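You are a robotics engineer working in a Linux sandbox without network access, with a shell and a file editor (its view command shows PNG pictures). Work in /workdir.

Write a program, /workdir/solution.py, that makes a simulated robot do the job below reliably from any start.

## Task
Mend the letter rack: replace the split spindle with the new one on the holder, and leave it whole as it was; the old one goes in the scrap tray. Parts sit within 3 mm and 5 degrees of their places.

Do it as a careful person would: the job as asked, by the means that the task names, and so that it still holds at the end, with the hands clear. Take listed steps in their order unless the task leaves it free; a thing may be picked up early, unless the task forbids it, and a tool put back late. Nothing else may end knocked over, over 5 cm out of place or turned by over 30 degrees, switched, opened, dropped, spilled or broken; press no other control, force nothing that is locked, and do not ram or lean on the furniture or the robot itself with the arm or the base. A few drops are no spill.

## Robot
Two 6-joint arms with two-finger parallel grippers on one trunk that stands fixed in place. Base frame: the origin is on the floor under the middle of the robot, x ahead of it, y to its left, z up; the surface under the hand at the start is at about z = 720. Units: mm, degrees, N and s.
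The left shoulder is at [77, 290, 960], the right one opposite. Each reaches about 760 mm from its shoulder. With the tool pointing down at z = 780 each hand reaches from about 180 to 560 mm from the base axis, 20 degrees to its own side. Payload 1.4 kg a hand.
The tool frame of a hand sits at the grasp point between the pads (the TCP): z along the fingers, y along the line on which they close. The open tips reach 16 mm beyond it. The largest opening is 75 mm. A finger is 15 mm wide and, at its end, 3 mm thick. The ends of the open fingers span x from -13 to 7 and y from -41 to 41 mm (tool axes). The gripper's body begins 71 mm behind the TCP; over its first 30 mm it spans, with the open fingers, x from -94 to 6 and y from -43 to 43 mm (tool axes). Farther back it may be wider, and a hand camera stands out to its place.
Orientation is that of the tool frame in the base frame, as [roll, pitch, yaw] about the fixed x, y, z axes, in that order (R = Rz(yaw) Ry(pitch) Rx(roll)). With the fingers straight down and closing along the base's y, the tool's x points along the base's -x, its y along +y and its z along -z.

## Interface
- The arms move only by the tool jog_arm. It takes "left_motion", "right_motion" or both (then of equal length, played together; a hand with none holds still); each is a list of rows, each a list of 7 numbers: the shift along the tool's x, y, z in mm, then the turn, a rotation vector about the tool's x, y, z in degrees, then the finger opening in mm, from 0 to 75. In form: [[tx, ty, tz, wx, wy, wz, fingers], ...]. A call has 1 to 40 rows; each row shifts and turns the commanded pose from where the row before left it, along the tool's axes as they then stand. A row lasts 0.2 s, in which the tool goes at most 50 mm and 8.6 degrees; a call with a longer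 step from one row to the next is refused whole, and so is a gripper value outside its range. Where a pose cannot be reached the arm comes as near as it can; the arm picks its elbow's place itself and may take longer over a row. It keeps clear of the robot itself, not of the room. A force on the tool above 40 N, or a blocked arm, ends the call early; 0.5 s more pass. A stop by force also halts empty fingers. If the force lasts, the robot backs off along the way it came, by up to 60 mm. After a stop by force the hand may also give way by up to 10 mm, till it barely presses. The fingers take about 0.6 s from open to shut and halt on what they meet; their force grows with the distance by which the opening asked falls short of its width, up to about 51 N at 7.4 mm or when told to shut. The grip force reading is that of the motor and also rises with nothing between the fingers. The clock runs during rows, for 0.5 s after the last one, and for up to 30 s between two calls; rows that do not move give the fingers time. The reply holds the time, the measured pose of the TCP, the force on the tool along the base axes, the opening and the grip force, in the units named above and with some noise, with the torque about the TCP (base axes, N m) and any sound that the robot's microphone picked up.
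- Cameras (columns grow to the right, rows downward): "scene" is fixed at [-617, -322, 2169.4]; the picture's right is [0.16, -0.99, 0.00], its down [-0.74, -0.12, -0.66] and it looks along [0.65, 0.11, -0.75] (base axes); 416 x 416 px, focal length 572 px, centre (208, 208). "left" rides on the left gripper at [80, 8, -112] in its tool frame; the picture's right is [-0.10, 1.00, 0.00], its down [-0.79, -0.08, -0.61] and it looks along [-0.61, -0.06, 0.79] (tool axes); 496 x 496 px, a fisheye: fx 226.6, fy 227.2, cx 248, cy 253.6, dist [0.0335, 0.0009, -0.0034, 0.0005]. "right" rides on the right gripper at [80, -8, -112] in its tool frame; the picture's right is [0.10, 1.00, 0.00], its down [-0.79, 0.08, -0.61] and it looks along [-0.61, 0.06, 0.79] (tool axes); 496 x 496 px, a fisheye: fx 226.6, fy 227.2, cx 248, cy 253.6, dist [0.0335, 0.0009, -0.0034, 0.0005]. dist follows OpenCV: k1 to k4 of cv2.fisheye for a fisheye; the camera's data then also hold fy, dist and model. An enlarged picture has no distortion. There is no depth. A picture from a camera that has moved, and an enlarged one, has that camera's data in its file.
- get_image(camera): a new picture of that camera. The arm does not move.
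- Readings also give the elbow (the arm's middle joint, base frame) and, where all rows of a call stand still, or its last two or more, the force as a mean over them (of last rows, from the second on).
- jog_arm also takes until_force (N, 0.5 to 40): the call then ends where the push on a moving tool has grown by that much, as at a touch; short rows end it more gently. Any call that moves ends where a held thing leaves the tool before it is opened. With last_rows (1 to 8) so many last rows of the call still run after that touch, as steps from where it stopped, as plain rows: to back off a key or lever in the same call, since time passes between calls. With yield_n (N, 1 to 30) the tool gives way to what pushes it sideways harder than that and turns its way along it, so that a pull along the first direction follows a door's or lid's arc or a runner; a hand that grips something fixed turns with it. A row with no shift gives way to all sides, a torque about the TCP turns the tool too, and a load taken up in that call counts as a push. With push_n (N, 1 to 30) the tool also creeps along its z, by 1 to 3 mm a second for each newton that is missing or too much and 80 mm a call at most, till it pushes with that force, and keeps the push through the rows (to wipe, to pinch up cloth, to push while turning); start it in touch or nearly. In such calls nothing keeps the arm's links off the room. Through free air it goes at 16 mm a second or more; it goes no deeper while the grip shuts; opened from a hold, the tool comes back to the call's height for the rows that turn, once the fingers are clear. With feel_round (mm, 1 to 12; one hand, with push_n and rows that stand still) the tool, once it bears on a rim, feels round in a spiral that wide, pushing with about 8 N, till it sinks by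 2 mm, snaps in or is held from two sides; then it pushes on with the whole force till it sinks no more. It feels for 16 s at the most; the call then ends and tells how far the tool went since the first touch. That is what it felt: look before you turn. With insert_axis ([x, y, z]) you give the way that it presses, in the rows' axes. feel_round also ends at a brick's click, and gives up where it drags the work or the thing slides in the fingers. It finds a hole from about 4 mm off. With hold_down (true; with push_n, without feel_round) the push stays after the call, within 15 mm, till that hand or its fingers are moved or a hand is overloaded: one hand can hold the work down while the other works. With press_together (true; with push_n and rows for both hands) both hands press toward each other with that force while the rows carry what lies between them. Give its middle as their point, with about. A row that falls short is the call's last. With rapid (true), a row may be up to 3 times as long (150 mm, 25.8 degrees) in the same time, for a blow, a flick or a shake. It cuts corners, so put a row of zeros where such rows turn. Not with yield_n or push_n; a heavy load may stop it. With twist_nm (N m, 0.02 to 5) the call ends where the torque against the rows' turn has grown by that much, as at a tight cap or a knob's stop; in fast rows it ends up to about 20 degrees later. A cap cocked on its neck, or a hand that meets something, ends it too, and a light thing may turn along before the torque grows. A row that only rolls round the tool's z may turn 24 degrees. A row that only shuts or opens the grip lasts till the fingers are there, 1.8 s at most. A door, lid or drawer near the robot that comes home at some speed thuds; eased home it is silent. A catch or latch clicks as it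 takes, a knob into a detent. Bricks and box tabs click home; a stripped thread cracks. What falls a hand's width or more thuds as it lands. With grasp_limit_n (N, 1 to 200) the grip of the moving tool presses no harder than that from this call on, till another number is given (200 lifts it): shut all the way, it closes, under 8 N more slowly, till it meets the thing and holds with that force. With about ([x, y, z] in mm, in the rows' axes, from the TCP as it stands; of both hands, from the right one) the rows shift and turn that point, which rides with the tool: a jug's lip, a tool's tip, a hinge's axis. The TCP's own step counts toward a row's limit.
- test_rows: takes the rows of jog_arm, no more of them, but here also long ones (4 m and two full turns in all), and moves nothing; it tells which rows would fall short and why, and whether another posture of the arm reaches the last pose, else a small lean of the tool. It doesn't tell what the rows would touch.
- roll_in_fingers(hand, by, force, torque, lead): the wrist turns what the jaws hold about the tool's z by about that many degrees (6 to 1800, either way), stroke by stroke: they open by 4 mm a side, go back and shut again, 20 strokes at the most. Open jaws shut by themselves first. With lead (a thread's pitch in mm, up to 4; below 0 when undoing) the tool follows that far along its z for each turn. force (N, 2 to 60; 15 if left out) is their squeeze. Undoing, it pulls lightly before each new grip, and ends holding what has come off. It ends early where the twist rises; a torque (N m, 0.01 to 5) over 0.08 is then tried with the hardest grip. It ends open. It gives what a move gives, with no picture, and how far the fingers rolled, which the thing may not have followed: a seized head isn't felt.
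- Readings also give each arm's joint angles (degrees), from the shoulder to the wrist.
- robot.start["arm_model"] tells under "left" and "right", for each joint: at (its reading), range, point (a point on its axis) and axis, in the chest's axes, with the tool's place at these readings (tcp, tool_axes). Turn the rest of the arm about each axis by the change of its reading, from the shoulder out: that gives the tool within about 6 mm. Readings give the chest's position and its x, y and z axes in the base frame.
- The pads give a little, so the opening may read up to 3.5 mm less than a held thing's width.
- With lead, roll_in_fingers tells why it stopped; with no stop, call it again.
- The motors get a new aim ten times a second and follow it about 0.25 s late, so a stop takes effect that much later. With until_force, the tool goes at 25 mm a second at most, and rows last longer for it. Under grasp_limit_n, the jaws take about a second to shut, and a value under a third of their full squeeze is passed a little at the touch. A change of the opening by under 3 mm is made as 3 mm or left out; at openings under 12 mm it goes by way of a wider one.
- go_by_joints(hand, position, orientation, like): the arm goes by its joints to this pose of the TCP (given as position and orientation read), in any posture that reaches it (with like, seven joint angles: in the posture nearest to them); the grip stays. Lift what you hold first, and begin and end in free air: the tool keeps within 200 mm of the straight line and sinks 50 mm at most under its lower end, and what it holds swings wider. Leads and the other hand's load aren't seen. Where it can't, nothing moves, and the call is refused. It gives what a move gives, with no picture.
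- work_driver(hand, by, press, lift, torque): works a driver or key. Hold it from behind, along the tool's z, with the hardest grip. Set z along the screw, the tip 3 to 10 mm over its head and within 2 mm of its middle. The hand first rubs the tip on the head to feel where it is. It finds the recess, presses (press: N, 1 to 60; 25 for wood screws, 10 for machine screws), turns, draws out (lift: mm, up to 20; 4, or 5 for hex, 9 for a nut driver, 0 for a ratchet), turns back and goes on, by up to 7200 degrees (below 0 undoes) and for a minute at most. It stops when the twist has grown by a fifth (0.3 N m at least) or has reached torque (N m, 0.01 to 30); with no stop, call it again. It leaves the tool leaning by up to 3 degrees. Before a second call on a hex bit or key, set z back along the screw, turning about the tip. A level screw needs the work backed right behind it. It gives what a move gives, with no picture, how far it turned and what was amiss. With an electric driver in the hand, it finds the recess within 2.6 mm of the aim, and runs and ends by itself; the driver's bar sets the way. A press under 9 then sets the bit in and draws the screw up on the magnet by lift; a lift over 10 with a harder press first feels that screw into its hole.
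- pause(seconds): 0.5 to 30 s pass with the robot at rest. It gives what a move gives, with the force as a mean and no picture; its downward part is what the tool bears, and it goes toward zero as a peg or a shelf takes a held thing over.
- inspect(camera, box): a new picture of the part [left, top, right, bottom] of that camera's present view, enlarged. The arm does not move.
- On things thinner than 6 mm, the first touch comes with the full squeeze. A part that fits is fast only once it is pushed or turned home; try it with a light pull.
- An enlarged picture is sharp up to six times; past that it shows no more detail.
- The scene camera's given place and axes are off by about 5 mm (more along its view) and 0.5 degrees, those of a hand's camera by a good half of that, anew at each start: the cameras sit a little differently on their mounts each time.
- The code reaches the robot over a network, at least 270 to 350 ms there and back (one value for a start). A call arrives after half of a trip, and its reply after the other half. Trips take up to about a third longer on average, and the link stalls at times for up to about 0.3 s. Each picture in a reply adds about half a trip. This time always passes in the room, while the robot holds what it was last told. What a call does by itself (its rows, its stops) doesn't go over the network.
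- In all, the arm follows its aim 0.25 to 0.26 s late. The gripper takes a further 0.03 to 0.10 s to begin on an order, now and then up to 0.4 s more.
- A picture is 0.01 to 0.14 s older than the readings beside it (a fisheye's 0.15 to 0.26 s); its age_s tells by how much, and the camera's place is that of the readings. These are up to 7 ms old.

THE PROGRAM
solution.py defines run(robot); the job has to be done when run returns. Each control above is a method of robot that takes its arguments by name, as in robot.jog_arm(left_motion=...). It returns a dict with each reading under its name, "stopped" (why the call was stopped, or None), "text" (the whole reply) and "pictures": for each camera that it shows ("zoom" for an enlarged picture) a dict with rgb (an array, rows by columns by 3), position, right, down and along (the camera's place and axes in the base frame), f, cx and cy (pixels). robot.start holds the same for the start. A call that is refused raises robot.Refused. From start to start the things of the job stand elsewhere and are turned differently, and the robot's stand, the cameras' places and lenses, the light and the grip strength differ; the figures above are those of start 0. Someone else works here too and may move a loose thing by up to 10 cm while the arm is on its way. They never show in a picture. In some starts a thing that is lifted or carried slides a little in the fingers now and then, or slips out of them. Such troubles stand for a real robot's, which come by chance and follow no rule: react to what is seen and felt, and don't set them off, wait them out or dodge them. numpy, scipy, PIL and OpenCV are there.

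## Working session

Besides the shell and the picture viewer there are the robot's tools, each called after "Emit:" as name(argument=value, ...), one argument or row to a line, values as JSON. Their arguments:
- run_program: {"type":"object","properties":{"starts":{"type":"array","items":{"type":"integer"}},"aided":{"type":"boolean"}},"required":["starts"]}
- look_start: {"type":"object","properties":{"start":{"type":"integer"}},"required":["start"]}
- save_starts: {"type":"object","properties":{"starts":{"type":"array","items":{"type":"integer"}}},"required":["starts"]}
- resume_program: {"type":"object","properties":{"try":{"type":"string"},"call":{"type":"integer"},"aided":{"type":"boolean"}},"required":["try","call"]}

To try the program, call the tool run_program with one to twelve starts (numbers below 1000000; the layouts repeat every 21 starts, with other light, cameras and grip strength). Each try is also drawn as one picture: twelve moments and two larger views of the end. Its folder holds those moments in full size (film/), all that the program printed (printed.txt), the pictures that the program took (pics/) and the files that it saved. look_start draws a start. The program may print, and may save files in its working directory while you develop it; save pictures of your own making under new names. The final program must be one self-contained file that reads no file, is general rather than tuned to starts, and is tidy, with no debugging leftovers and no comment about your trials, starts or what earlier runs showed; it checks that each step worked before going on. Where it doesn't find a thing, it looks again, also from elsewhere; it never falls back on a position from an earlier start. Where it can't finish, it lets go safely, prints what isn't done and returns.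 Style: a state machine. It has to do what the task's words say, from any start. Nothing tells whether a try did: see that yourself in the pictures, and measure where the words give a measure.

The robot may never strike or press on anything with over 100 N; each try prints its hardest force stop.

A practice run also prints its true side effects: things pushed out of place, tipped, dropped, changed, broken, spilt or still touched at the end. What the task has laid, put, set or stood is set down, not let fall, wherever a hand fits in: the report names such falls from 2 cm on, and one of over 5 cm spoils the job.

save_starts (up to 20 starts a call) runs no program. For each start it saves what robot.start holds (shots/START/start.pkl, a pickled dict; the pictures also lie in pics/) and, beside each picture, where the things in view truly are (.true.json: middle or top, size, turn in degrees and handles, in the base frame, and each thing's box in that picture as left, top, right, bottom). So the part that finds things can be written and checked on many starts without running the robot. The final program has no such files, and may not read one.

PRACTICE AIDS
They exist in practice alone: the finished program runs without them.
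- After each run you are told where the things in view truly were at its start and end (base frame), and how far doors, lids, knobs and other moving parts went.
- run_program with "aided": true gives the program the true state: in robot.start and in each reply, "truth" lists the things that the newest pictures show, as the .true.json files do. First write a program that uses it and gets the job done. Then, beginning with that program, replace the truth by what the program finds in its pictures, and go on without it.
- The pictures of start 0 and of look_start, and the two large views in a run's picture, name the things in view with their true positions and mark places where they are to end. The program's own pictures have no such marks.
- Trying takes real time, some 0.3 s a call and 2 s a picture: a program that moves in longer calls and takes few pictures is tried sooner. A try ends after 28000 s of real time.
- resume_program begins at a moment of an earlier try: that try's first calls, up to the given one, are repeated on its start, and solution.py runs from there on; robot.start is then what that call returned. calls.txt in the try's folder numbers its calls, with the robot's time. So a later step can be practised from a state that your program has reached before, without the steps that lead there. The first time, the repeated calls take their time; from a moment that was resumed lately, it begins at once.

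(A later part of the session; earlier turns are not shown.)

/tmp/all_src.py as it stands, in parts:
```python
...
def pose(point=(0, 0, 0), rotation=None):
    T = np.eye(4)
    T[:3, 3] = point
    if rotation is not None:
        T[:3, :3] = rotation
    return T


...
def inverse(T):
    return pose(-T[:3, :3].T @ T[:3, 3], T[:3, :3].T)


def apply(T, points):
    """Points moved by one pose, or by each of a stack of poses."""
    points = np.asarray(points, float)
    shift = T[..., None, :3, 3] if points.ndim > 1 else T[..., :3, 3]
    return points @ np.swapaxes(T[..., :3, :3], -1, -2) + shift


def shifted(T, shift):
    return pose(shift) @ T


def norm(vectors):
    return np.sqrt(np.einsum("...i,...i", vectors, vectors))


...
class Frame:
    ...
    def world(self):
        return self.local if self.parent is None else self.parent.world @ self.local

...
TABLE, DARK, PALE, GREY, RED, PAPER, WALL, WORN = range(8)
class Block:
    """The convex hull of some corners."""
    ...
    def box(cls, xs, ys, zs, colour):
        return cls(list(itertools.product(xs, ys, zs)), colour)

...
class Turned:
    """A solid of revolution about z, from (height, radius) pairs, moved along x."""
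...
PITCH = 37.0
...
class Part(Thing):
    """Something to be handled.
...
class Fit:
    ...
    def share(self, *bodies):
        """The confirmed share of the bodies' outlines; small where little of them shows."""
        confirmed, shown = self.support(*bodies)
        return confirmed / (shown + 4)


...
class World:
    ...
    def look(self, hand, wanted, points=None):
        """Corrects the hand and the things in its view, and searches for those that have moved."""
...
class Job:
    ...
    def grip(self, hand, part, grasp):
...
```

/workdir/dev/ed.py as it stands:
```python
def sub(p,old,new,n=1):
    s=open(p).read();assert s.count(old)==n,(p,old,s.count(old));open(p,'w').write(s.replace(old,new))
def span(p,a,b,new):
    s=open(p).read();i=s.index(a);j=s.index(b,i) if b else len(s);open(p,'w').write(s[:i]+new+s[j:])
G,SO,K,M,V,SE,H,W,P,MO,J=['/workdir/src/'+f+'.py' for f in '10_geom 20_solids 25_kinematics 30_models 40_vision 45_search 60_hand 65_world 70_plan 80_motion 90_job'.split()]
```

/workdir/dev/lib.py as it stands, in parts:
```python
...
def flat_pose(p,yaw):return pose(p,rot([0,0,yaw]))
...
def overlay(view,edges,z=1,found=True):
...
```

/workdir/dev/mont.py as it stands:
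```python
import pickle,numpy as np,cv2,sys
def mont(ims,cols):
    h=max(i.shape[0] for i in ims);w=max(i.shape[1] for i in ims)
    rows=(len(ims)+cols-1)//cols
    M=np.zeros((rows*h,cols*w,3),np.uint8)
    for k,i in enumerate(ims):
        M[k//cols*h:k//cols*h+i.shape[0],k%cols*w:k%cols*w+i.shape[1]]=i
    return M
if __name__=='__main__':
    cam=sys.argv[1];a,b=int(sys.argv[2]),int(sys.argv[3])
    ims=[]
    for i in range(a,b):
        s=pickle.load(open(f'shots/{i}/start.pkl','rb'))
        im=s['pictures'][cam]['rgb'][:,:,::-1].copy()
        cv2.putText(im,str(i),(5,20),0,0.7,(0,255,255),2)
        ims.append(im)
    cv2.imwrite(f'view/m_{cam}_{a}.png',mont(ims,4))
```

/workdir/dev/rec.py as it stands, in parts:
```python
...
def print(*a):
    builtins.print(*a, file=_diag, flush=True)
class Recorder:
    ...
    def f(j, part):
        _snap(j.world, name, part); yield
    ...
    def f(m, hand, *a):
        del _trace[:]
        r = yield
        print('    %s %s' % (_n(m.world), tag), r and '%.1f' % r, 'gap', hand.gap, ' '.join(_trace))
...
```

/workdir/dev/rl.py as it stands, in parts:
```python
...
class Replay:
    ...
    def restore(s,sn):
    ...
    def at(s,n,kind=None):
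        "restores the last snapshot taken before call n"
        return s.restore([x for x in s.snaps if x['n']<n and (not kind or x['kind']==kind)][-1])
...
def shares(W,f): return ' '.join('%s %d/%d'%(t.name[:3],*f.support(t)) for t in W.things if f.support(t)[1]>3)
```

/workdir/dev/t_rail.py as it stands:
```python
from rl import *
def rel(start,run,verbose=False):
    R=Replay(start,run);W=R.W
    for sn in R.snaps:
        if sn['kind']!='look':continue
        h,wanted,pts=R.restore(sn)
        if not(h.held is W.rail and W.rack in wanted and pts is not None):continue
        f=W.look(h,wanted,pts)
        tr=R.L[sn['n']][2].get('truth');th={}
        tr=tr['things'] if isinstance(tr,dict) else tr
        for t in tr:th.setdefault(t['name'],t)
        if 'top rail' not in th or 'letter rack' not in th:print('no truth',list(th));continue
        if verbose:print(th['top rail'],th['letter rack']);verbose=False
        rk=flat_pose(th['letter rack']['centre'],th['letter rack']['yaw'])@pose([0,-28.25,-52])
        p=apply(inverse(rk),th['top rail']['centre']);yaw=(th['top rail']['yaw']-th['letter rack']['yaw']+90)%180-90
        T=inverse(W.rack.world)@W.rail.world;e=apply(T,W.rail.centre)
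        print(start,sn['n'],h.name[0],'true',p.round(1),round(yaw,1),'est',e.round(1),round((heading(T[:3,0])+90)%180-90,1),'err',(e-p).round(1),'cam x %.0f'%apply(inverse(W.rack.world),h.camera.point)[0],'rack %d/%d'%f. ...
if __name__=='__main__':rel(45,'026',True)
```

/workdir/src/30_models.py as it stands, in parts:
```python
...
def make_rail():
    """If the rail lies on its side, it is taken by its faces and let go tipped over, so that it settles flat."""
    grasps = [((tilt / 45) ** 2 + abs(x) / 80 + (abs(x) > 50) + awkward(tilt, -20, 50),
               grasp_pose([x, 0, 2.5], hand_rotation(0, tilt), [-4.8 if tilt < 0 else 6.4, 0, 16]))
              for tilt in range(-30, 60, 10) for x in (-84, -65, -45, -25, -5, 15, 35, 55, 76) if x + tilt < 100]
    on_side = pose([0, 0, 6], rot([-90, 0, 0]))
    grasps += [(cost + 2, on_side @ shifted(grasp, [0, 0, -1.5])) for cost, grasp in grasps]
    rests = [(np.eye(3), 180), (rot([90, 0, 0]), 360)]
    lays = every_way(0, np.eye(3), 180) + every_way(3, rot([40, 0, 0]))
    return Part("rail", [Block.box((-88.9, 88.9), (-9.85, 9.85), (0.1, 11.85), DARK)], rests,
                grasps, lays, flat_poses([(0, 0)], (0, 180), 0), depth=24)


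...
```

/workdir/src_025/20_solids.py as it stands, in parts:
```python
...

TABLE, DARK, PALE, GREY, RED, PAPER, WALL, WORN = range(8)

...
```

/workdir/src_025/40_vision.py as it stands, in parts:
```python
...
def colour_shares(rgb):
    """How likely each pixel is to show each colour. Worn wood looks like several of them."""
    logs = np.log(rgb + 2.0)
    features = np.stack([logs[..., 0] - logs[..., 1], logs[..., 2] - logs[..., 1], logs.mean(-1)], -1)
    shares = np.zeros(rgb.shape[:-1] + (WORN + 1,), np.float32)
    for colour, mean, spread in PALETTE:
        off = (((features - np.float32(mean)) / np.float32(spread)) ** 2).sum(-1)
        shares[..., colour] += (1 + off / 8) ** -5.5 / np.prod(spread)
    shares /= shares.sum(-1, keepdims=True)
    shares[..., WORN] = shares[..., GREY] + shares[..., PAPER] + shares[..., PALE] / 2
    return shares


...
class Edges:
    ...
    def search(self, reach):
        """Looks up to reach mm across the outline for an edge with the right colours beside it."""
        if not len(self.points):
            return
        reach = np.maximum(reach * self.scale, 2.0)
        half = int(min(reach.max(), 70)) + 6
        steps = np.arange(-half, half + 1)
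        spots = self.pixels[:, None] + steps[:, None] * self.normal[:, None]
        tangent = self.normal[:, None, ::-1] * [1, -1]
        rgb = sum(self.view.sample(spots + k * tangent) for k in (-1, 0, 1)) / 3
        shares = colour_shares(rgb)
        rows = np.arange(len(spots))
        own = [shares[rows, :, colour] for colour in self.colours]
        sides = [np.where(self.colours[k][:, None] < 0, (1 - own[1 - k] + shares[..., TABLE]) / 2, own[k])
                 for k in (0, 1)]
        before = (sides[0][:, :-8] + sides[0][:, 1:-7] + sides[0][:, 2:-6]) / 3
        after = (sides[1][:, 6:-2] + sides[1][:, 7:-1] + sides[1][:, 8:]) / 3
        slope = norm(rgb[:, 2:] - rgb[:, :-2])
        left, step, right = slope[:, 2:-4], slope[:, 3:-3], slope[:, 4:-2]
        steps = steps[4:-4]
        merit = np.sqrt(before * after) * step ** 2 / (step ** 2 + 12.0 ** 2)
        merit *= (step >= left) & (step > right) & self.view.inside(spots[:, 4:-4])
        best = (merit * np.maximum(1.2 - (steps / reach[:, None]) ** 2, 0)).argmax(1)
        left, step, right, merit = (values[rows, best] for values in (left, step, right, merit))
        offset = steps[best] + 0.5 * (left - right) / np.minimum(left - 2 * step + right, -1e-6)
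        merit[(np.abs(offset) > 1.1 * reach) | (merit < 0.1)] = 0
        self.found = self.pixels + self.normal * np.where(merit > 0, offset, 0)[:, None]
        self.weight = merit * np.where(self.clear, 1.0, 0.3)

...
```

```bash
cd /workdir/dev; cat x_drop.py; echo -----; cat rec.py 2>/dev/null | head -120; cat s.sh d.sh pv.py
```

```text
# ---- dev: artificial drops, by opening the fingers for a moment while a part is carried
DROP = dict(rng=None, due={}, count=0)
DROP_P = {'finial': 0.22, 'rail': 0.3, 'split spindle': 0.2, 'new spindle': 0.3}
DROP_MOST = 2
_old_hold = Hand.hold
def _hold(hand, part):
    _old_hold(hand, part)
    if DROP['rng'] is None: DROP['rng'] = np.random.default_rng(int(abs(hand.read[:3, 3]).sum() * 1000) % 99991)
    rng = DROP['rng']; DROP['due'].pop(hand, None)
    if DROP['count'] < DROP_MOST and rng.random() < DROP_P.get(part.name, 0):
        DROP['due'][hand] = dict(z=hand.read[2, 3] + 50, rows=int(rng.uniform(5, 15)), armed=False)
Hand.hold = _hold
_old_rows = Hand.rows
def _rows(hand, commands):
    rows = _old_rows(hand, commands); d = DROP['due'].get(hand)
    if d and hand.held:
        for k, c in enumerate(commands):
            d['armed'] |= c[2, 3] > d['z']
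            d['rows'] -= d['armed']
            if d['rows'] <= 0:
                rows += [[0, 0, 0, 0, 0, 0, 0.0] for _ in range(min(40, k + 8) - len(rows))]
                if len(rows) < k + 8: break
                for r in rows[k:k + 3]: r[6] = hand.gap + 10
                print('  trouble: (injected drop of the %s at %s, in rack %s)' % (hand.held.name, (c @ inverse(hand.grasp))[:3, 3].round(), apply(inverse(DROP['world'].rack.world), (c @ inverse(hand.grasp))[:3, 3]).round()))
                DROP['count'] += 1; del DROP['due'][hand]
                break
        else: d['rows'] -= 4 * d['armed']
    return rows
Hand.rows = _rows
_old_init = World.__init__
def _init(w, robot):
    _old_init(w, robot); DROP['world'] = w
World.__init__ = _init
-----


# ---- dev: recorder and diagnostics
import pickle, time, traceback
np.set_printoptions(precision=1, suppress=True, linewidth=200)
import builtins, sys
_diag = open('diag.txt', 'w') if 'OFFLINE' not in globals() else sys.stdout
def print(*a):
    builtins.print(*a, file=_diag, flush=True)
class Recorder:
    def __init__(s, robot):
        s._r = robot; s.start = robot.start; s.Refused = robot.Refused; s.log = []
    def __getattr__(s, name):
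        def call(**kw):
            r = getattr(s._r, name)(**kw)
            s.log.append((name, kw, {**r, 'pictures': {c: {k: v for k, v in p.items() if k != 'rgb'} for c, p in r.get('pictures', {}).items()}}))
            extra = [l for l in r['text'].split('\n') if not l.startswith(('left_', 'right_', 'clock', 'chest', 'left joints', 'right joints', 'stops so far'))]
            if extra and name == 'jog_arm': print('    #%d' % len(s.log), extra)
            return r
        return call
def _wrap(cls, name, after):
    old = getattr(cls, name)
    def new(self, *a, **k):
        ctx = after(self, *a, **k); next(ctx)
        r = old(self, *a, **k)
        try: ctx.send(r)
        except StopIteration: pass
        return r
    setattr(cls, name, new)
def _n(w): return '#%d' % len(w.robot.log)
def _desc(h, T):
    q, room, _ = h.arm.solve(T); z = T[:3, 2]
    return '%s t%.0f az%.0f q6 %.0f room%.0f' % (h.name[0], np.degrees(np.arccos(min(1, -z[2]))), heading(z), q[5], room)
_snaps = []
def _snap(w, kind, *args):
    if not hasattr(w, '_all'): w._all = list(w.things)
    frames = w._all + [h.grip for h in w.hands]
    ref = lambda x: ('thing', w._all.index(x)) if isinstance(x, Thing) else ('hand', w.hands.index(x)) if isinstance(x, Hand) else [ref(y) for y in x] if isinstance(x, list) else x
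    _snaps.append(dict(n=len(w.robot.log), kind=kind, args=[ref(a) for a in args], bare=np.packbits(w.table.bare),
        things=[(frames.index(t.parent) if t.parent else None, t.local, t.known) for t in w._all], spreads=[t.spread for t in w._all],
        hands=[dict(errors=h.errors, mount=h.mount.local, grip=h.grip.local, calibrated=h.calibrated, command=h.command, opening=h.opening) for h in w.hands]))
def _state(name):
    def f(j, part):
        _snap(j.world, name, part); yield
    return f
for _s in State:
    if _s.name != 'CLEAR': _wrap(Job, _s.name.lower(), _state(_s.name))
def _recover(w, hand, thing, area):
    _snap(w, 'recover', hand, thing, area); t = time.process_time()
    r = yield
    print('    %s recover' % _n(w), thing.name, r and (thing.middle, 'in rack', apply(inverse(w.rack.world), thing.middle), 'lean %.0f' % lean(thing.world), 'askew' * (thing.spread == ASKEW), thing.parent and thing.parent.name), '%.0fs' % (time.process_time() - t))
_wrap(World, 'recover', _recover)
def _look(w, hand, wanted, points=None):
    _snap(w, 'look', hand, wanted, points)
    p = hand.point; g = hand.grip.local; P = {t: t.point for t in w.things}
    f = yield
    out = ' '.join('%s%.1f' % (t.name[:3], f.share(t)) + ('(%.0f)' % norm(t.point - P[t]) if t.parent is None and norm(t.point - P[t]) > 2.5 else '') for t in w.things if f.support(t)[1] > 10)
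    if hand.held: out += ' held %d/%d' % f.support(hand.held) + ' grip %s %s' % (hand.grip.local[:3, 3] - PADS, rotvec(hand.grip.local))
    print('    %s look %s%s d%s e%s' % (_n(w), hand.name[0], '' if points is None else 'z', hand.point - p, hand.errors), out)
_wrap(World, 'look', _look)
def _locate(w, hand, view, thing, *a):
    f = yield
    print('    %s locate %s %s' % (_n(w), hand.name[0], thing.name), f and ('%.2f' % f.share(*w.group(thing)), int(f.support(*w.group(thing))[0]), thing.point, round(heading(thing.world[:3, 0])), round(lean(thing.world))))
_wrap(World, 'locate', _locate)
def _survey(w):
    _snap(w, 'survey')
    yield
    print('    %s survey' % _n(w), [(t.name[:4], *t.point[:2].round().tolist(), round(heading(t.world[:3, 0]))) for t in w.things[:4] if t.known], [h.errors for h in w.hands])
_wrap(World, 'survey', _survey)
def _transfer(p, part):
    r = yield
    print('    transfer', part.name, r and (_desc(r[0], part.world @ r[1]), 'grasp', r[1][:3, 3], round(180 - lean(r[1]))))
_wrap(Planner, 'transfer', _transfer)
def _travel(m, hand, goal):
    yield
    print('    %s travel' % _n(m.world), _desc(hand, goal), goal[:3, 3].round(), 'off', hand.point - goal[:3, 3])
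_wrap(Motion, 'travel', _travel)
def _settle(m, hand, frame, goal, level=True):
    n = len(m.world.robot.log)
    yield
    print('    %s settle %d' % (_n(m.world), len(m.world.robot.log) - n), frame.point - goal[:3, 3], rotvec(frame.world @ inverse(goal)))
_wrap(Motion, 'settle', _settle)
_trace = []
def _steer(m, hand, frame, goal, rise=None):
    yield
    _trace.append('%.0f:%.1f/%.1f/%.0f' % (frame.point[2] - goal[2, 3], norm((frame.point - goal[:3, 3])[:2]), turn_between(goal, frame.world), hand.lag))
_wrap(Motion, 'steer', _steer)
def _guided(tag):
    def f(m, hand, *a):
        del _trace[:]
        r = yield
        print('    %s %s' % (_n(m.world), tag), r and '%.1f' % r, 'gap', hand.gap, ' '.join(_trace))
    return f
_wrap(Motion, 'lower', _guided('lower')); _wrap(Motion, 'lift', _guided('lift'))
def _press(m, forces):
    yield
    print('    %s push' % _n(m.world), *['%s %.0f moved %s F %s' % (p.hand.name[0], f, p.hand.read[:3, 3] - p.commands([0.])[0][:3, 3], np.array(m.world.robot.log[-1][2][p.hand.name + '_wrist_force'])) for p, f in list(forces.items())[::-1]])
_wrap(Motion, 'press', _press)
def _run(robot): Job(robot).run()
def run(robot):
    rec = Recorder(robot); t0 = time.process_time()
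    try: _run(rec)
    except Exception: print(traceback.format_exc()); builtins.print('CRASH')
    finally:
        print('calls', len(rec.log), 'cpu %.0f' % (time.process_time() - t0), 'clock', max([r.get('clock', 0) for _, _, r in rec.log] + [0]))
        if 'OFFLINE' not in globals(): pickle.dump((robot.start, rec.log, _snaps), open('log.pkl', 'wb'))
#!/bin/bash
# s.sh RUN : one-line-per-state summary of each try of a run
cd /workdir; python3 - "$@" <<'P'
import sys,glob,re
for d in sorted(glob.glob('runs/%s_start*'%sys.argv[1]),key=lambda d:int(d.split('start')[1])):
    if sys.argv[2:] and d.split('start')[1] not in sys.argv[2:]:continue
    out=[];last=None;n=0
    for l in open(d+'/diag.txt'):
        l=l.rstrip();m=re.match(r' +#(\d+)',l);n=m[1] if m else n
        if re.match(r'[A-Z_]+ ',l) and not l.startswith('    '):
            w=l.split();out.append(w[0].replace('_FINIAL','F').replace('_SPINDLE','S').replace('_RAIL','R').lower())
        elif 'trouble' in l:out.append('\n   !!#%s%s\n  '%(n,l[10:110]))
        elif 'heard' in l or 'stopped' in l or 'reach' in l:last=re.findall(r"'(.*?)'",l);last=[x.replace('heard: ','')[:60] for x in last if 'so far' not in x];out.append('<%s>'%','.join(last))
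        elif ' push ' in l and last:out.append(l.split()[3]+'N');last=None
        elif ' lower ' in l:out.append('[%s]'%l.split()[2])
        elif l.startswith(('calls','Traceback','CRASH')) or 'Error' in l:out.append(l)
        if ' push ' not in l and 'heard' not in l:last=None
    print(d.split('/')[1],' '.join(out))
P
#!/bin/bash
# d.sh START [RUN] : diagnostics of the newest try at a start
cd /workdir; d=$(ls -d runs/${2:-*}_start$1 | tail -1); echo $d; sed 's/  */ /g; s/\[ /[/g; s/ \]/]/g; s/array(\([^)]*\))/\1/g; s/-0\. /0 /g' $d/diag.txt
"pv.py START RUN n n n ... : montage of the pictures of those calls (or the next that has one) -> view/a.png"
import sys,glob,cv2,os
from mont import mont
def picmap(d):
    files=sorted((f for f in glob.glob(d+'/pics/*.png') if not os.path.basename(f).startswith('000_')),key=lambda f:int(os.path.basename(f).split('_')[0]))
    calls=[int(l.split()[0]) for l in open(d+'/calls.txt') if l.split()[-1] in('get_image','inspect')]
    return dict(zip(calls,files))
if __name__=='__main__':
    if os.path.exists('/workdir/view/a.png'):os.remove('/workdir/view/a.png')
    d=sorted(glob.glob(f'/workdir/runs/{sys.argv[2]}_start{sys.argv[1]}'))[-1];ims=[];M=picmap(d);S=int(os.environ.get('S',400))
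    for k in sys.argv[3:]:
        n=min(c for c in M if c>=int(k));f=M[n]
        im=cv2.resize(cv2.imread(f),(S,S),interpolation=cv2.INTER_AREA);cv2.putText(im,'#%d %s'%(n,os.path.basename(f).split('_')[1][:-4]),(5,20),0,.6,(0,255,255),2);ims.append(im)
    cv2.imwrite('/workdir/view/a.png',mont(ims,min(3,len(ims))));print(len(ims))
```

```bash
cd /workdir/dev; cat lib.py; time python3 t_rail.py 2>&1 | cut -c1-260 | head -50; grep -n "LIFT_RAIL\|FIT_RAIL\|PARK" <(bash d.sh 45 026) | head -20
```

```text
import glob,pickle,json,sys,os
_src=''.join(open(f).read() for f in sorted(glob.glob('/workdir/src/*.py')))
open('/tmp/all_src.py','w').write(_src)
exec(compile(_src,'/tmp/all_src.py','exec'))
np.set_printoptions(precision=2,suppress=True,linewidth=170)
from mont import mont
def flat_pose(p,yaw):return pose(p,rot([0,0,yaw]))
def readpose(r,h): return pose(r[h+'_position'],Rotation.from_euler('xyz',r[h+'_orientation'],degrees=True).as_matrix())
def things(i):
    th={}
    for c in ['scene','left','right']:
        for t in json.load(open(f'/workdir/shots/{i}/pics/000_{c}.true.json'))['things']:
            th[(t['name'],tuple(t.get('centre',t.get('top'))))]=t
    return list(th.values())
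def start(i): return pickle.load(open(f'/workdir/shots/{i}/start.pkl','rb'))
def true_bodies(th):
    g=lambda n:[t for t in th if t['name']==n]
    t=g('split spindle')[0];fs=[np.array(f['centre']) for f in g('ball finial')]
    rack=Body('rack',rack_solids(),flat_pose([*t['centre'][:2],720],t['yaw']))
    B=[rack,Body('rail',rail_solids(),pose([0,0,RAIL_FOOT]),rack)]
    for x in (-1,0,1):B.append(Body('sp%d'%x,[Turned(SPINDLE,PALE if x else GREY)],pose([x*PITCH,0,SPINDLE_FOOT]),rack))
    for x in (-1,1):B.append(Body('fin%d'%x,[Turned(FINIAL,PALE)],pose([x*POST_X,0,FINIAL_FOOT]),rack))
    if g('holder'):
        t=g('holder')[0];h=Body('holder',holder_solids(),flat_pose([*t['centre'][:2],720],t['yaw']))
        B+=[h,Body('new',[Turned(SPINDLE,PALE)],pose([0,0,HOLDER_FOOT]),h)]
    if g('scrap tray'):
        t=g('scrap tray')[0];B.append(Body('tray',tray_solids(),flat_pose([*t['centre'][:2],720],t['yaw'])))
    if g('letter rack leaflet'):
        t=g('letter rack leaflet')[0];B.append(Body('leaflet',leaflet_solids(),flat_pose([*t['centre'][:2],720],t['yaw'])))
    return {b.name:b for b in B}
def overlay(view,edges,z=1,found=True):
    im=cv2.resize(np.uint8(np.clip(view.rgb,0,255))[:,:,::-1],None,fx=z,fy=z,interpolation=cv2.INTER_CUBIC).copy()
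    for e in edges:
        if e.view is not view:continue
        px=view.pixels(apply(e.body.world,e.points));ag=e.agreeing()
        for p,a,c,w in zip(px,ag,e.clear,e.weight):
            q=np.round((p+.5)*z-.5).astype(int)
            if 0<=q[0]<im.shape[1] and 0<=q[1]<im.shape[0]:
                im[q[1]:q[1]+(z>1)+1,q[0]:q[0]+(z>1)+1]=(0,255,0) if a else ((255,0,255) if c else (255,200,0))
    return im
{'name': 'top rail', 'centre': [455.0, -12.0, 834.0], 'size': [178.0, 20.0, 12.0], 'yaw': -78.0, 'tilt': 0, 'foot_top_z': [828.0, 840.0]} {'name': 'letter rack', 'centre': [483.0, -5.0, 772.0], 'size': [185.0, 88.0, 104.0], 'yaw': -78.0, 'tilt': 0, 'foot_top_z
45 192 r true [  1.   -0.6 114. ] 0.0 est [ -0.2  -0.8 113.6] 0.0 err [-1.2 -0.2 -0.4] cam x 97 rack 210/279
45 247 l true [ -0.4  -2.3 133. ] 0.0 est [  0.   -3.7 124.4] -0.3 err [ 0.4 -1.4 -8.6] cam x -102 rack 245/297
45 446 r true [  2.2   0.2 122. ] 0.0 est [ -1.3   0.2 122. ] 0.1 err [-3.5  0.1 -0. ] cam x 117 rack 298/412
45 476 r true [  4.2  -0.2 112. ] -1.0 est [  0.9  -0.1 111.6] -0.3 err [-3.3  0.2 -0.4] cam x 119 rack 290/422
45 498 r true [  3.8  -2.2 109. ] 0.0 est [  0.2  -1.5 108.5] 0.1 err [-3.5  0.7 -0.5] cam x 120 rack 299/431
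45 515 r true [  5.1  -0.4 110. ] 0.0 est [  1.    0.4 109. ] 0.3 err [-4.2  0.8 -1. ] cam x 122 rack 302/435
45 536 r true [  4.9  -1.4 111. ] 0.0 est [  1.   -0.5 110.3] -0.1 err [-4.   0.9 -0.7] cam x 123 rack 310/438
45 559 r true [  3.  -1. 110.] -1.0 est [ -0.7  -0.8 109.3] -0.1 err [-3.7  0.2 -0.7] cam x 123 rack 294/404
45 586 r true [  5.1  -0.4 109. ] 0.0 est [  0.7  -0.3 108.8] 0.0 err [-4.5  0.2 -0.2] cam x 125 rack 314/406
45 601 r true [  3.  -1. 120.] 0.0 est [ -1.3  -0.4 119.8] 0.2 err [-4.3  0.6 -0.2] cam x 125 rack 325/368
45 628 r true [  6.3   0.3 112. ] -1.0 est [  1.8   0.9 111.6] -0.2 err [-4.5  0.6 -0.4] cam x 128 rack 302/400
45 648 r true [  4.   -1.2 110. ] 0.0 est [ -1.2  -0.8 109.3] 0.2 err [-5.1  0.5 -0.7] cam x 127 rack 289/356
45 670 r true [  4.2  -0.2 110. ] 0.0 est [ -1.1  -0.6 109.1] 0.1 err [-5.2 -0.3 -0.9] cam x 129 rack 287/348
45 697 r true [  5.9  -1.6 109. ] 0.0 est [  0.2  -1.2 108.8] 0.0 err [-5.7  0.5 -0.2] cam x 132 rack 285/350
45 716 r true [  6.3   0.3 109. ] 0.0 est [  0.5  -0.1 108.9] 0.0 err [-5.9 -0.4 -0.1] cam x 133 rack 289/350
45 736 r true [  6.1  -0.7 110. ] -1.0 est [  0.   -0.7 109.1] -0.1 err [-6.1 -0.  -0.9] cam x 134 rack 280/341
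45 814 r true [  3.  -1. 124.] 0.0 est [ -0.5  -1.2 124.1] -0.0 err [-3.5 -0.2  0.1] cam x 100 rack 281/334
45 838 r true [  4.4   0.7 110. ] 0.0 est [  1.5  -0.1 109.8] -0.1 err [-2.9 -0.8 -0.2] cam x 100 rack 286/340
45 857 r true [  2.8  -2.  111. ] 0.0 est [  2.2  -2.  110.4] -0.3 err [-0.6  0.  -0.6] cam x 103 rack 188/344
45 879 r true [  2.   -0.8 109. ] 0.0 est [  0.7  -1.3 109.4] 0.1 err [-1.3 -0.5  0.4] cam x 103 rack 195/354
39:PARK finial
64:PARK finial
71:LIFT_RAIL rail
81:PARK rail
102:LIFT_RAIL rail
112:PARK rail
116:PARK rail
175:FIT_RAIL rail
226:FIT_RAIL rail
269:PARK rail
276:FIT_RAIL rail
real	0m23.540s
user	0m31.506s
sys	0m0.135s
```

```bash
cd /workdir/dev; cat > t_rv.py <<'E'
from rl import *
start,run=int(sys.argv[1]),sys.argv[2];R=Replay(start,run);W=R.W;ims=[]
for n in map(int,sys.argv[3:]):
    h,wanted,pts=R.at(n+1,'look');f=W.look(h,wanted,pts)
    vs=[]
    for e in f.edges:
        if e.view not in vs:vs.append(e.view)
    print(n,shares(W,f))
    v=vs[-1];ims+= [cv2.resize(np.uint8(np.clip(v.rgb*1.6,0,255))[:,:,::-1],(750,750)),cv2.resize(overlay(v,f.edges,2),(750,750))]
cv2.imwrite('/workdir/view/a.png',mont(ims,2))
E
python3 t_rv.py 45 026 476 697
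```

```text
476 rac 290/422 tra 47/50 rai 206/238 fin 29/46
697 rac 285/350 tra 95/118 rai 189/221 fin 30/50
```

View /workdir/view/a.png

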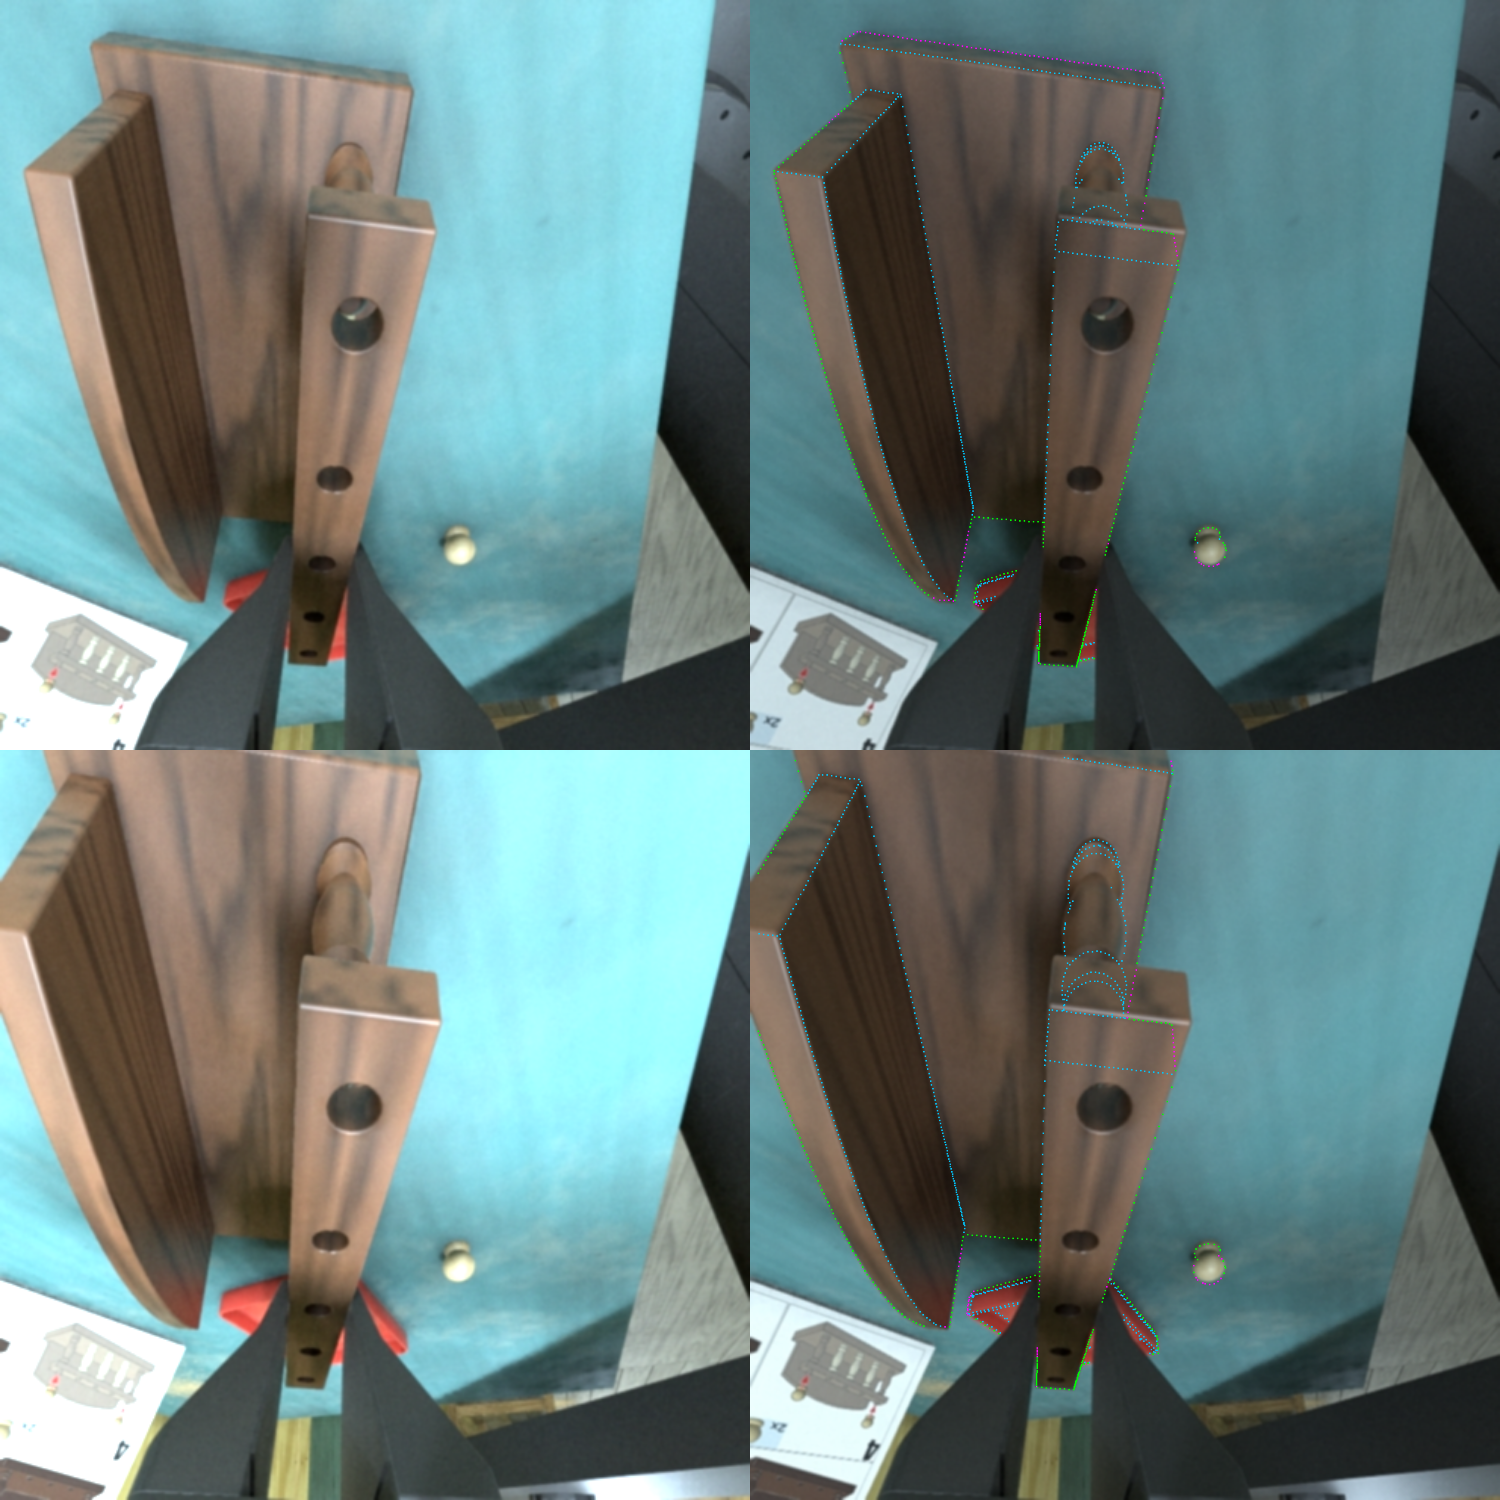

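```bash
cd /workdir; rm -rf src_026; cp -r src src_026; cd dev; cat > t_rconv.py <<'E'
"convergence of the held rail's fit from offsets along its length"
from rl import *
def conv(start,run,most=4):
    R=Replay(start,run);W=R.W;out=[]
    sns=[sn for sn in R.snaps if sn['kind']=='look']
    good=[]
    for sn in sns:
        h,wanted,pts=R.restore(sn)
        if h.held is W.rail and W.rack in wanted and pts is not None:good.append(sn)
    for sn in good[::max(1,len(good)//most)][:most]:
        tr=R.L[sn['n']][2].get('truth');th={}
        tr=tr['things'] if isinstance(tr,dict) else tr
        for t in tr:th.setdefault(t['name'],t)
        if 'top rail' not in th or 'letter rack' not in th:continue
        rk=flat_pose(th['letter rack']['centre'],th['letter rack']['yaw'])@pose([0,-28.25,-52])
        p=apply(inverse(rk),th['top rail']['centre'])
        def est():return apply(inverse(W.rack.world)@W.rail.world,W.rail.centre)
        h,wanted,pts=R.restore(sn);g0=h.grip.local;W.look(h,wanted,pts);e0=(est()-p)[0];g1=h.grip.local
        row=[]
        for off in (-6,-3,0,3,6):
            h,wanted,pts=R.restore(sn);h.grip.local=g1
            Tw=shifted(W.rail.world,W.rack.world[:3,0]*(off-e0));h.grip.local=inverse(h.world)@Tw@inverse(W.rail.local)
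            f=W.look(h,wanted,pts);row.append('%5.1f(%.2f)'%((est()-p)[0],f.share(W.rail)))
        print(run,start,sn['n'],'cam x %4.0f'%apply(inverse(W.rack.world),h.camera.point)[0],*row,flush=True)
for a in sys.argv[1:]:
    run,start,most=a.split('/');conv(int(start),run,int(most))
E
ls ../runs | grep "^02[56]" | tr '\n' ' '; time python3 t_rconv.py 026/45/5 025/32/3 026/35/1 026/41/1 2>&1 | tail -20
```

```text
025_start13 025_start22 025_start25 025_start28 025_start31 025_start32 025_start33 025_start34 025_start6 025_start8 026_start35 026_start36 026_start37 026_start38 026_start39 026_start40 026_start41 026_start42 026_start43 026_start44 026_start45 026_start8 026 45 192 cam x   97  -5.5(0.81)  -3.0(0.82)  -0.4(0.81)   2.4(0.83)  -1.2(0.82)
026 45 498 cam x  120  -5.8(0.78)  -3.5(0.87)   0.7(0.92)   0.9(0.92)   6.2(0.73)
026 45 586 cam x  125  -4.7(0.83)  -4.3(0.87)   0.5(0.91)   0.8(0.91)   5.5(0.75)
026 45 670 cam x  129  -5.5(0.83)  -3.0(0.81)   0.9(0.91)   1.2(0.93)   5.9(0.73)
026 45 814 cam x  100  -5.6(0.81)  -3.0(0.80)  -0.4(0.81)   2.4(0.85)   6.0(0.74)
025 32 184 cam x  -84   0.3(0.92)  -2.9(0.67)   0.3(0.90)   3.0(0.87)   6.0(0.89)
025 32 422 cam x -124  -5.2(0.81)  -2.9(0.80)   0.1(0.81)   3.8(0.82)   4.3(0.81)
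025 32 469 cam x -125  -5.7(0.80)  -1.5(0.85)  -1.1(0.80)   2.9(0.83)   5.7(0.82)
026 35 169 cam x   99  -5.9(0.74)  -2.6(0.72)  -0.2(0.77)   2.9(0.77)   5.9(0.77)
026 41 189 cam x  -78  -6.0(0.75)  -0.1(0.93)  -0.0(0.94)   0.0(0.94)   6.0(0.86)
real	1m18.252s
user	1m41.075s
sys	0m0.287s
```

```bash
cd /workdir/dev; python3 - <<'E'
from ed import *
sub(SO,"TABLE, DARK, PALE, GREY, RED, PAPER, WALL, WORN = range(8)","TABLE, DARK, PALE, GREY, RED, PAPER, WALL, WORN, HOLE = range(9)")
sub(V,'''    """How likely each pixel is to show each colour. Worn wood looks like several of them."""''','''    """How likely each pixel is to show each colour. Worn wood looks like several of them, a hole like any."""''')
sub(V,"(WORN + 1,)","(HOLE + 1,)")
sub(V,"    return shares\n","    shares[..., HOLE] = 1\n    return shares\n")
sub(M,'''    return Part("rail", [Block.box((-88.9, 88.9), (-9.85, 9.85), (0.1, 11.85), DARK)], rests,
                grasps, lays,''','''    holes = [Turned([(0.09, 4.3), (11.86, 4.3)], HOLE, x) for x in PITCH * np.arange(-2, 3)]
    return Part("rail", [Block.box((-88.9, 88.9), (-9.85, 9.85), (0.1, 11.85), DARK), *holes], rests,
                grasps, lays,''')
E
time python3 t_rconv.py 026/45/5 025/32/3 026/35/1 026/41/1 2>&1 | tail -20; python3 t_rv.py 45 026 476 697
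```

```text
026 45 192 cam x   97   0.1(0.84)  -1.0(0.83)  -0.1(0.85)   0.6(0.82)  -0.0(0.85)
026 45 498 cam x  120   0.8(0.94)  -0.9(0.83)   0.6(0.92)   1.6(0.85)   0.8(0.94)
026 45 586 cam x  125   0.5(0.94)   0.1(0.93)   0.4(0.94)   1.3(0.91)   0.5(0.94)
026 45 670 cam x  129   0.9(0.94)   0.9(0.94)   0.8(0.94)   1.1(0.94)   0.9(0.94)
026 45 814 cam x  100   1.2(0.83)  -1.2(0.78)   0.2(0.82)   1.0(0.83)   1.3(0.82)
025 32 184 cam x  -84   0.4(0.85)   0.4(0.84)   0.6(0.81)   0.9(0.82)   0.6(0.81)
025 32 422 cam x -124  -1.2(0.86)  -1.0(0.86)   0.1(0.87)   0.9(0.86)   1.8(0.84)
025 32 469 cam x -125  -2.3(0.90)  -1.9(0.89)  -1.1(0.88)  -0.0(0.83)  -2.0(0.89)
026 35 169 cam x   99  -0.2(0.77)  -0.3(0.76)  -0.2(0.76)   0.4(0.74)  -0.2(0.77)
026 41 189 cam x  -78  -0.0(0.91)  -0.0(0.93)   0.0(0.92)   0.0(0.92)  -0.0(0.92)
476 rac 288/415 tra 46/50 rai 360/414 fin 29/46
697 rac 285/349 tra 95/118 rai 249/371 fin 30/50
real	2m14.743s
user	2m54.715s
sys	0m0.219s
```

View /workdir/view/a.png

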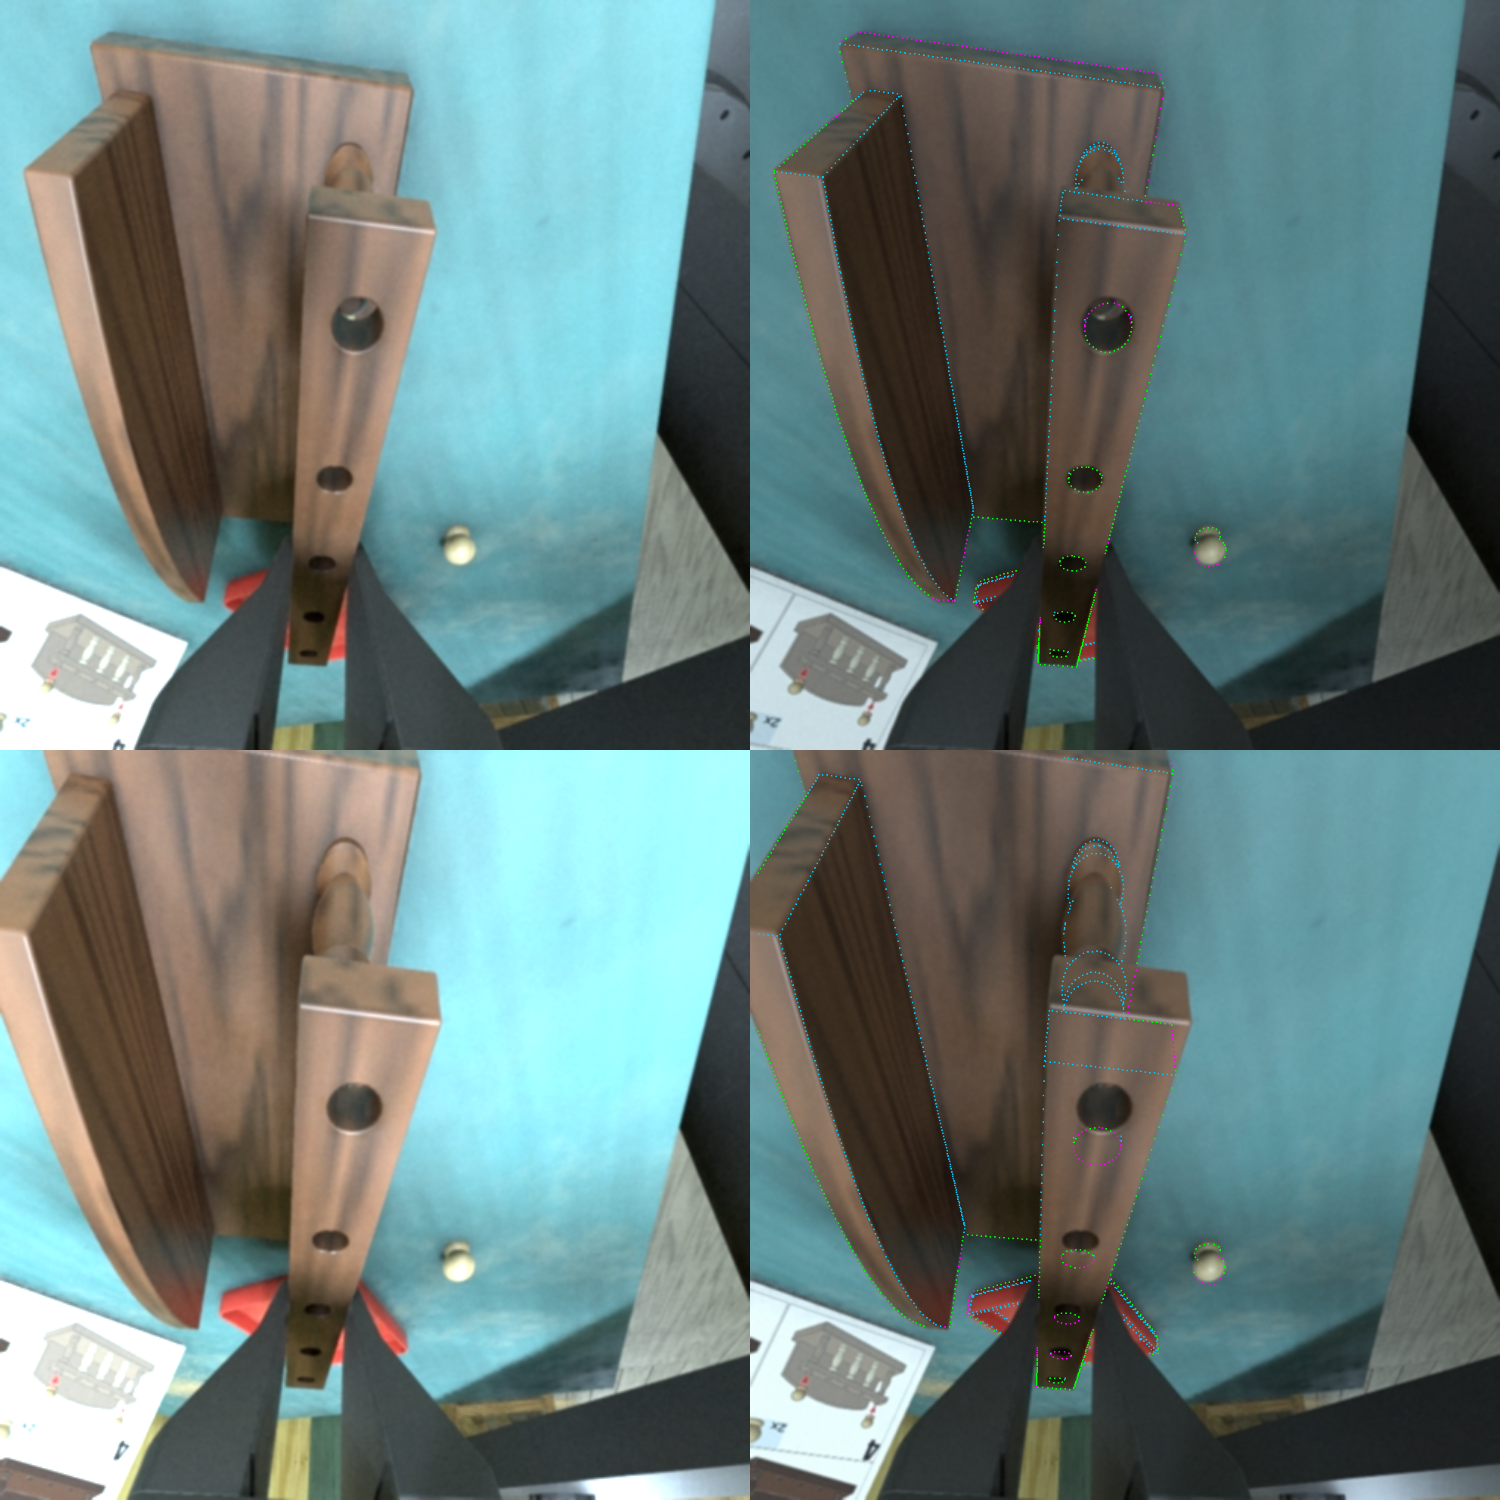

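```bash
cd /workdir/dev; python3 - <<'E'
from ed import *
sub(V,'''        slope = norm(rgb[:, 2:] - rgb[:, :-2])
''','''        change = rgb[:, 2:] - rgb[:, :-2]
        out_of_hole = -np.diff(np.int8(self.colours == HOLE), axis=0).T
        slope = norm(change) * (out_of_hole * change.sum(-1) >= 0)
''')
sub(V,'''        """Looks up to reach mm across the outline for an edge with the right colours beside it."""''','''        """Looks up to reach mm across the outline for an edge with the right colours beside it. Holes are dark."""''')
E
cat > t_hole.py <<'E'
from rl import *
res={}
for run,start,ns in (('026',45,(192,476,498,586)),('025',32,(184,422,469)),('026',35,(169,)),('026',41,(189,))):
    R=Replay(start,run);W=R.W
    for n in ns:
        h,wanted,pts=R.at(n+1,'look');W.look(h,wanted,pts);f=W.look(h,wanted,pts)
        for e in f.edges:
            if e.body is W.rail and e.view.dist is None:
                hole=(e.colours==HOLE).any(0)&e.clear&(e.weight>0)
                # found point on the top face
                rays=e.view.rays(e.found[hole]);back=inverse(W.rail.world);eye=apply(back,e.view.camera.point);r=rays@back[:3,:3].T
                p=eye+r*((11.85-eye[2])/r[:,2])[:,None]
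                row=[]
                for x in PITCH*np.arange(-2,3):
                    q=p[np.abs(p[:,0]-x)<8][:,:2]-[x,0]
                    if len(q)>14:
                        A=np.c_[2*q,np.ones(len(q))];s=np.linalg.lstsq(A,(q**2).sum(1),rcond=None)[0];row.append('x%d n%d c(%.1f %.1f) r%.2f'%(x,len(q),s[0],s[1],np.sqrt(s[2]+s[0]**2+s[1]**2)))
                print(run,start,n,' | '.join(row))
E
python3 t_hole.py
```

```text
026 45 192 x-37 n15 c(-0.4 -0.0) r4.32 | x0 n17 c(0.1 -0.0) r4.38 | x37 n23 c(0.2 0.1) r4.62 | x74 n29 c(-0.1 0.0) r4.65
026 45 476 x0 n15 c(0.1 0.0) r4.23 | x37 n21 c(0.0 0.0) r4.43 | x74 n36 c(0.1 0.1) r4.68
026 45 498 x0 n16 c(0.1 0.0) r4.20 | x37 n23 c(0.0 -0.0) r4.44 | x74 n36 c(0.2 -0.0) r4.67
026 45 586 x0 n15 c(0.1 0.1) r4.18 | x37 n23 c(0.1 -0.1) r4.39 | x74 n37 c(0.1 -0.0) r4.61
025 32 184 x-74 n26 c(-0.1 -0.1) r4.43 | x-37 n23 c(-0.1 -0.1) r4.48 | x0 n15 c(-0.2 -0.2) r3.72
025 32 422 x0 n15 c(-0.0 0.0) r4.22 | x37 n21 c(0.1 0.1) r4.41 | x74 n33 c(0.2 0.0) r4.65
025 32 469 x0 n15 c(-0.1 -0.0) r4.27 | x37 n20 c(0.0 0.1) r4.42 | x74 n34 c(0.0 0.1) r4.60
026 35 169 x37 n18 c(0.3 -0.1) r4.54 | x74 n15 c(-0.1 -0.3) r4.17
026 41 189 x-74 n31 c(0.1 -0.2) r4.52 | x-37 n19 c(-0.1 -0.3) r4.36 | x0 n19 c(0.3 -0.2) r4.14 | x37 n15 c(0.2 -0.2) r4.38
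```

```bash
cd /workdir/dev; python3 - <<'E'
from ed import *
sub(M,"[(0.09, 4.3), (11.86, 4.3)]","[(0.09, 4.5), (11.86, 4.5)]")
E
time python3 t_rconv.py 026/45/5 025/32/3 026/35/1 026/41/1 2>&1 | tail -20
```

```text
026 45 192 cam x   97  -0.2(0.86)  -0.8(0.85)  -0.2(0.85)   0.5(0.84)  -0.2(0.86)
026 45 498 cam x  120   0.9(0.95)   0.4(0.94)   0.7(0.95)   1.4(0.92)   2.0(0.88)
026 45 586 cam x  125   0.6(0.95)   0.3(0.95)   0.5(0.95)   1.2(0.92)   1.7(0.89)
026 45 670 cam x  129   0.9(0.94)   0.6(0.94)   0.8(0.93)   1.1(0.93)   2.0(0.89)
026 45 814 cam x  100   0.8(0.83)  -1.1(0.76)   0.3(0.84)   0.9(0.82)   1.1(0.82)
025 32 184 cam x  -84   0.4(0.85)   0.3(0.85)   0.3(0.83)   0.5(0.81)   0.3(0.84)
025 32 422 cam x -124  -1.0(0.89)  -0.5(0.90)   0.1(0.88)   0.4(0.88)   1.3(0.87)
025 32 469 cam x -126  -1.8(0.91)  -1.4(0.90)  -1.1(0.89)  -0.8(0.88)   1.0(0.80)
026 35 169 cam x   99  -0.2(0.71)  -0.3(0.70)  -0.2(0.70)   0.2(0.69)  -0.2(0.70)
026 41 189 cam x  -78  -0.0(0.90)   0.0(0.90)   0.0(0.90)   0.0(0.90)   0.0(0.90)
real	1m47.344s
user	2m24.635s
sys	0m0.196s
```

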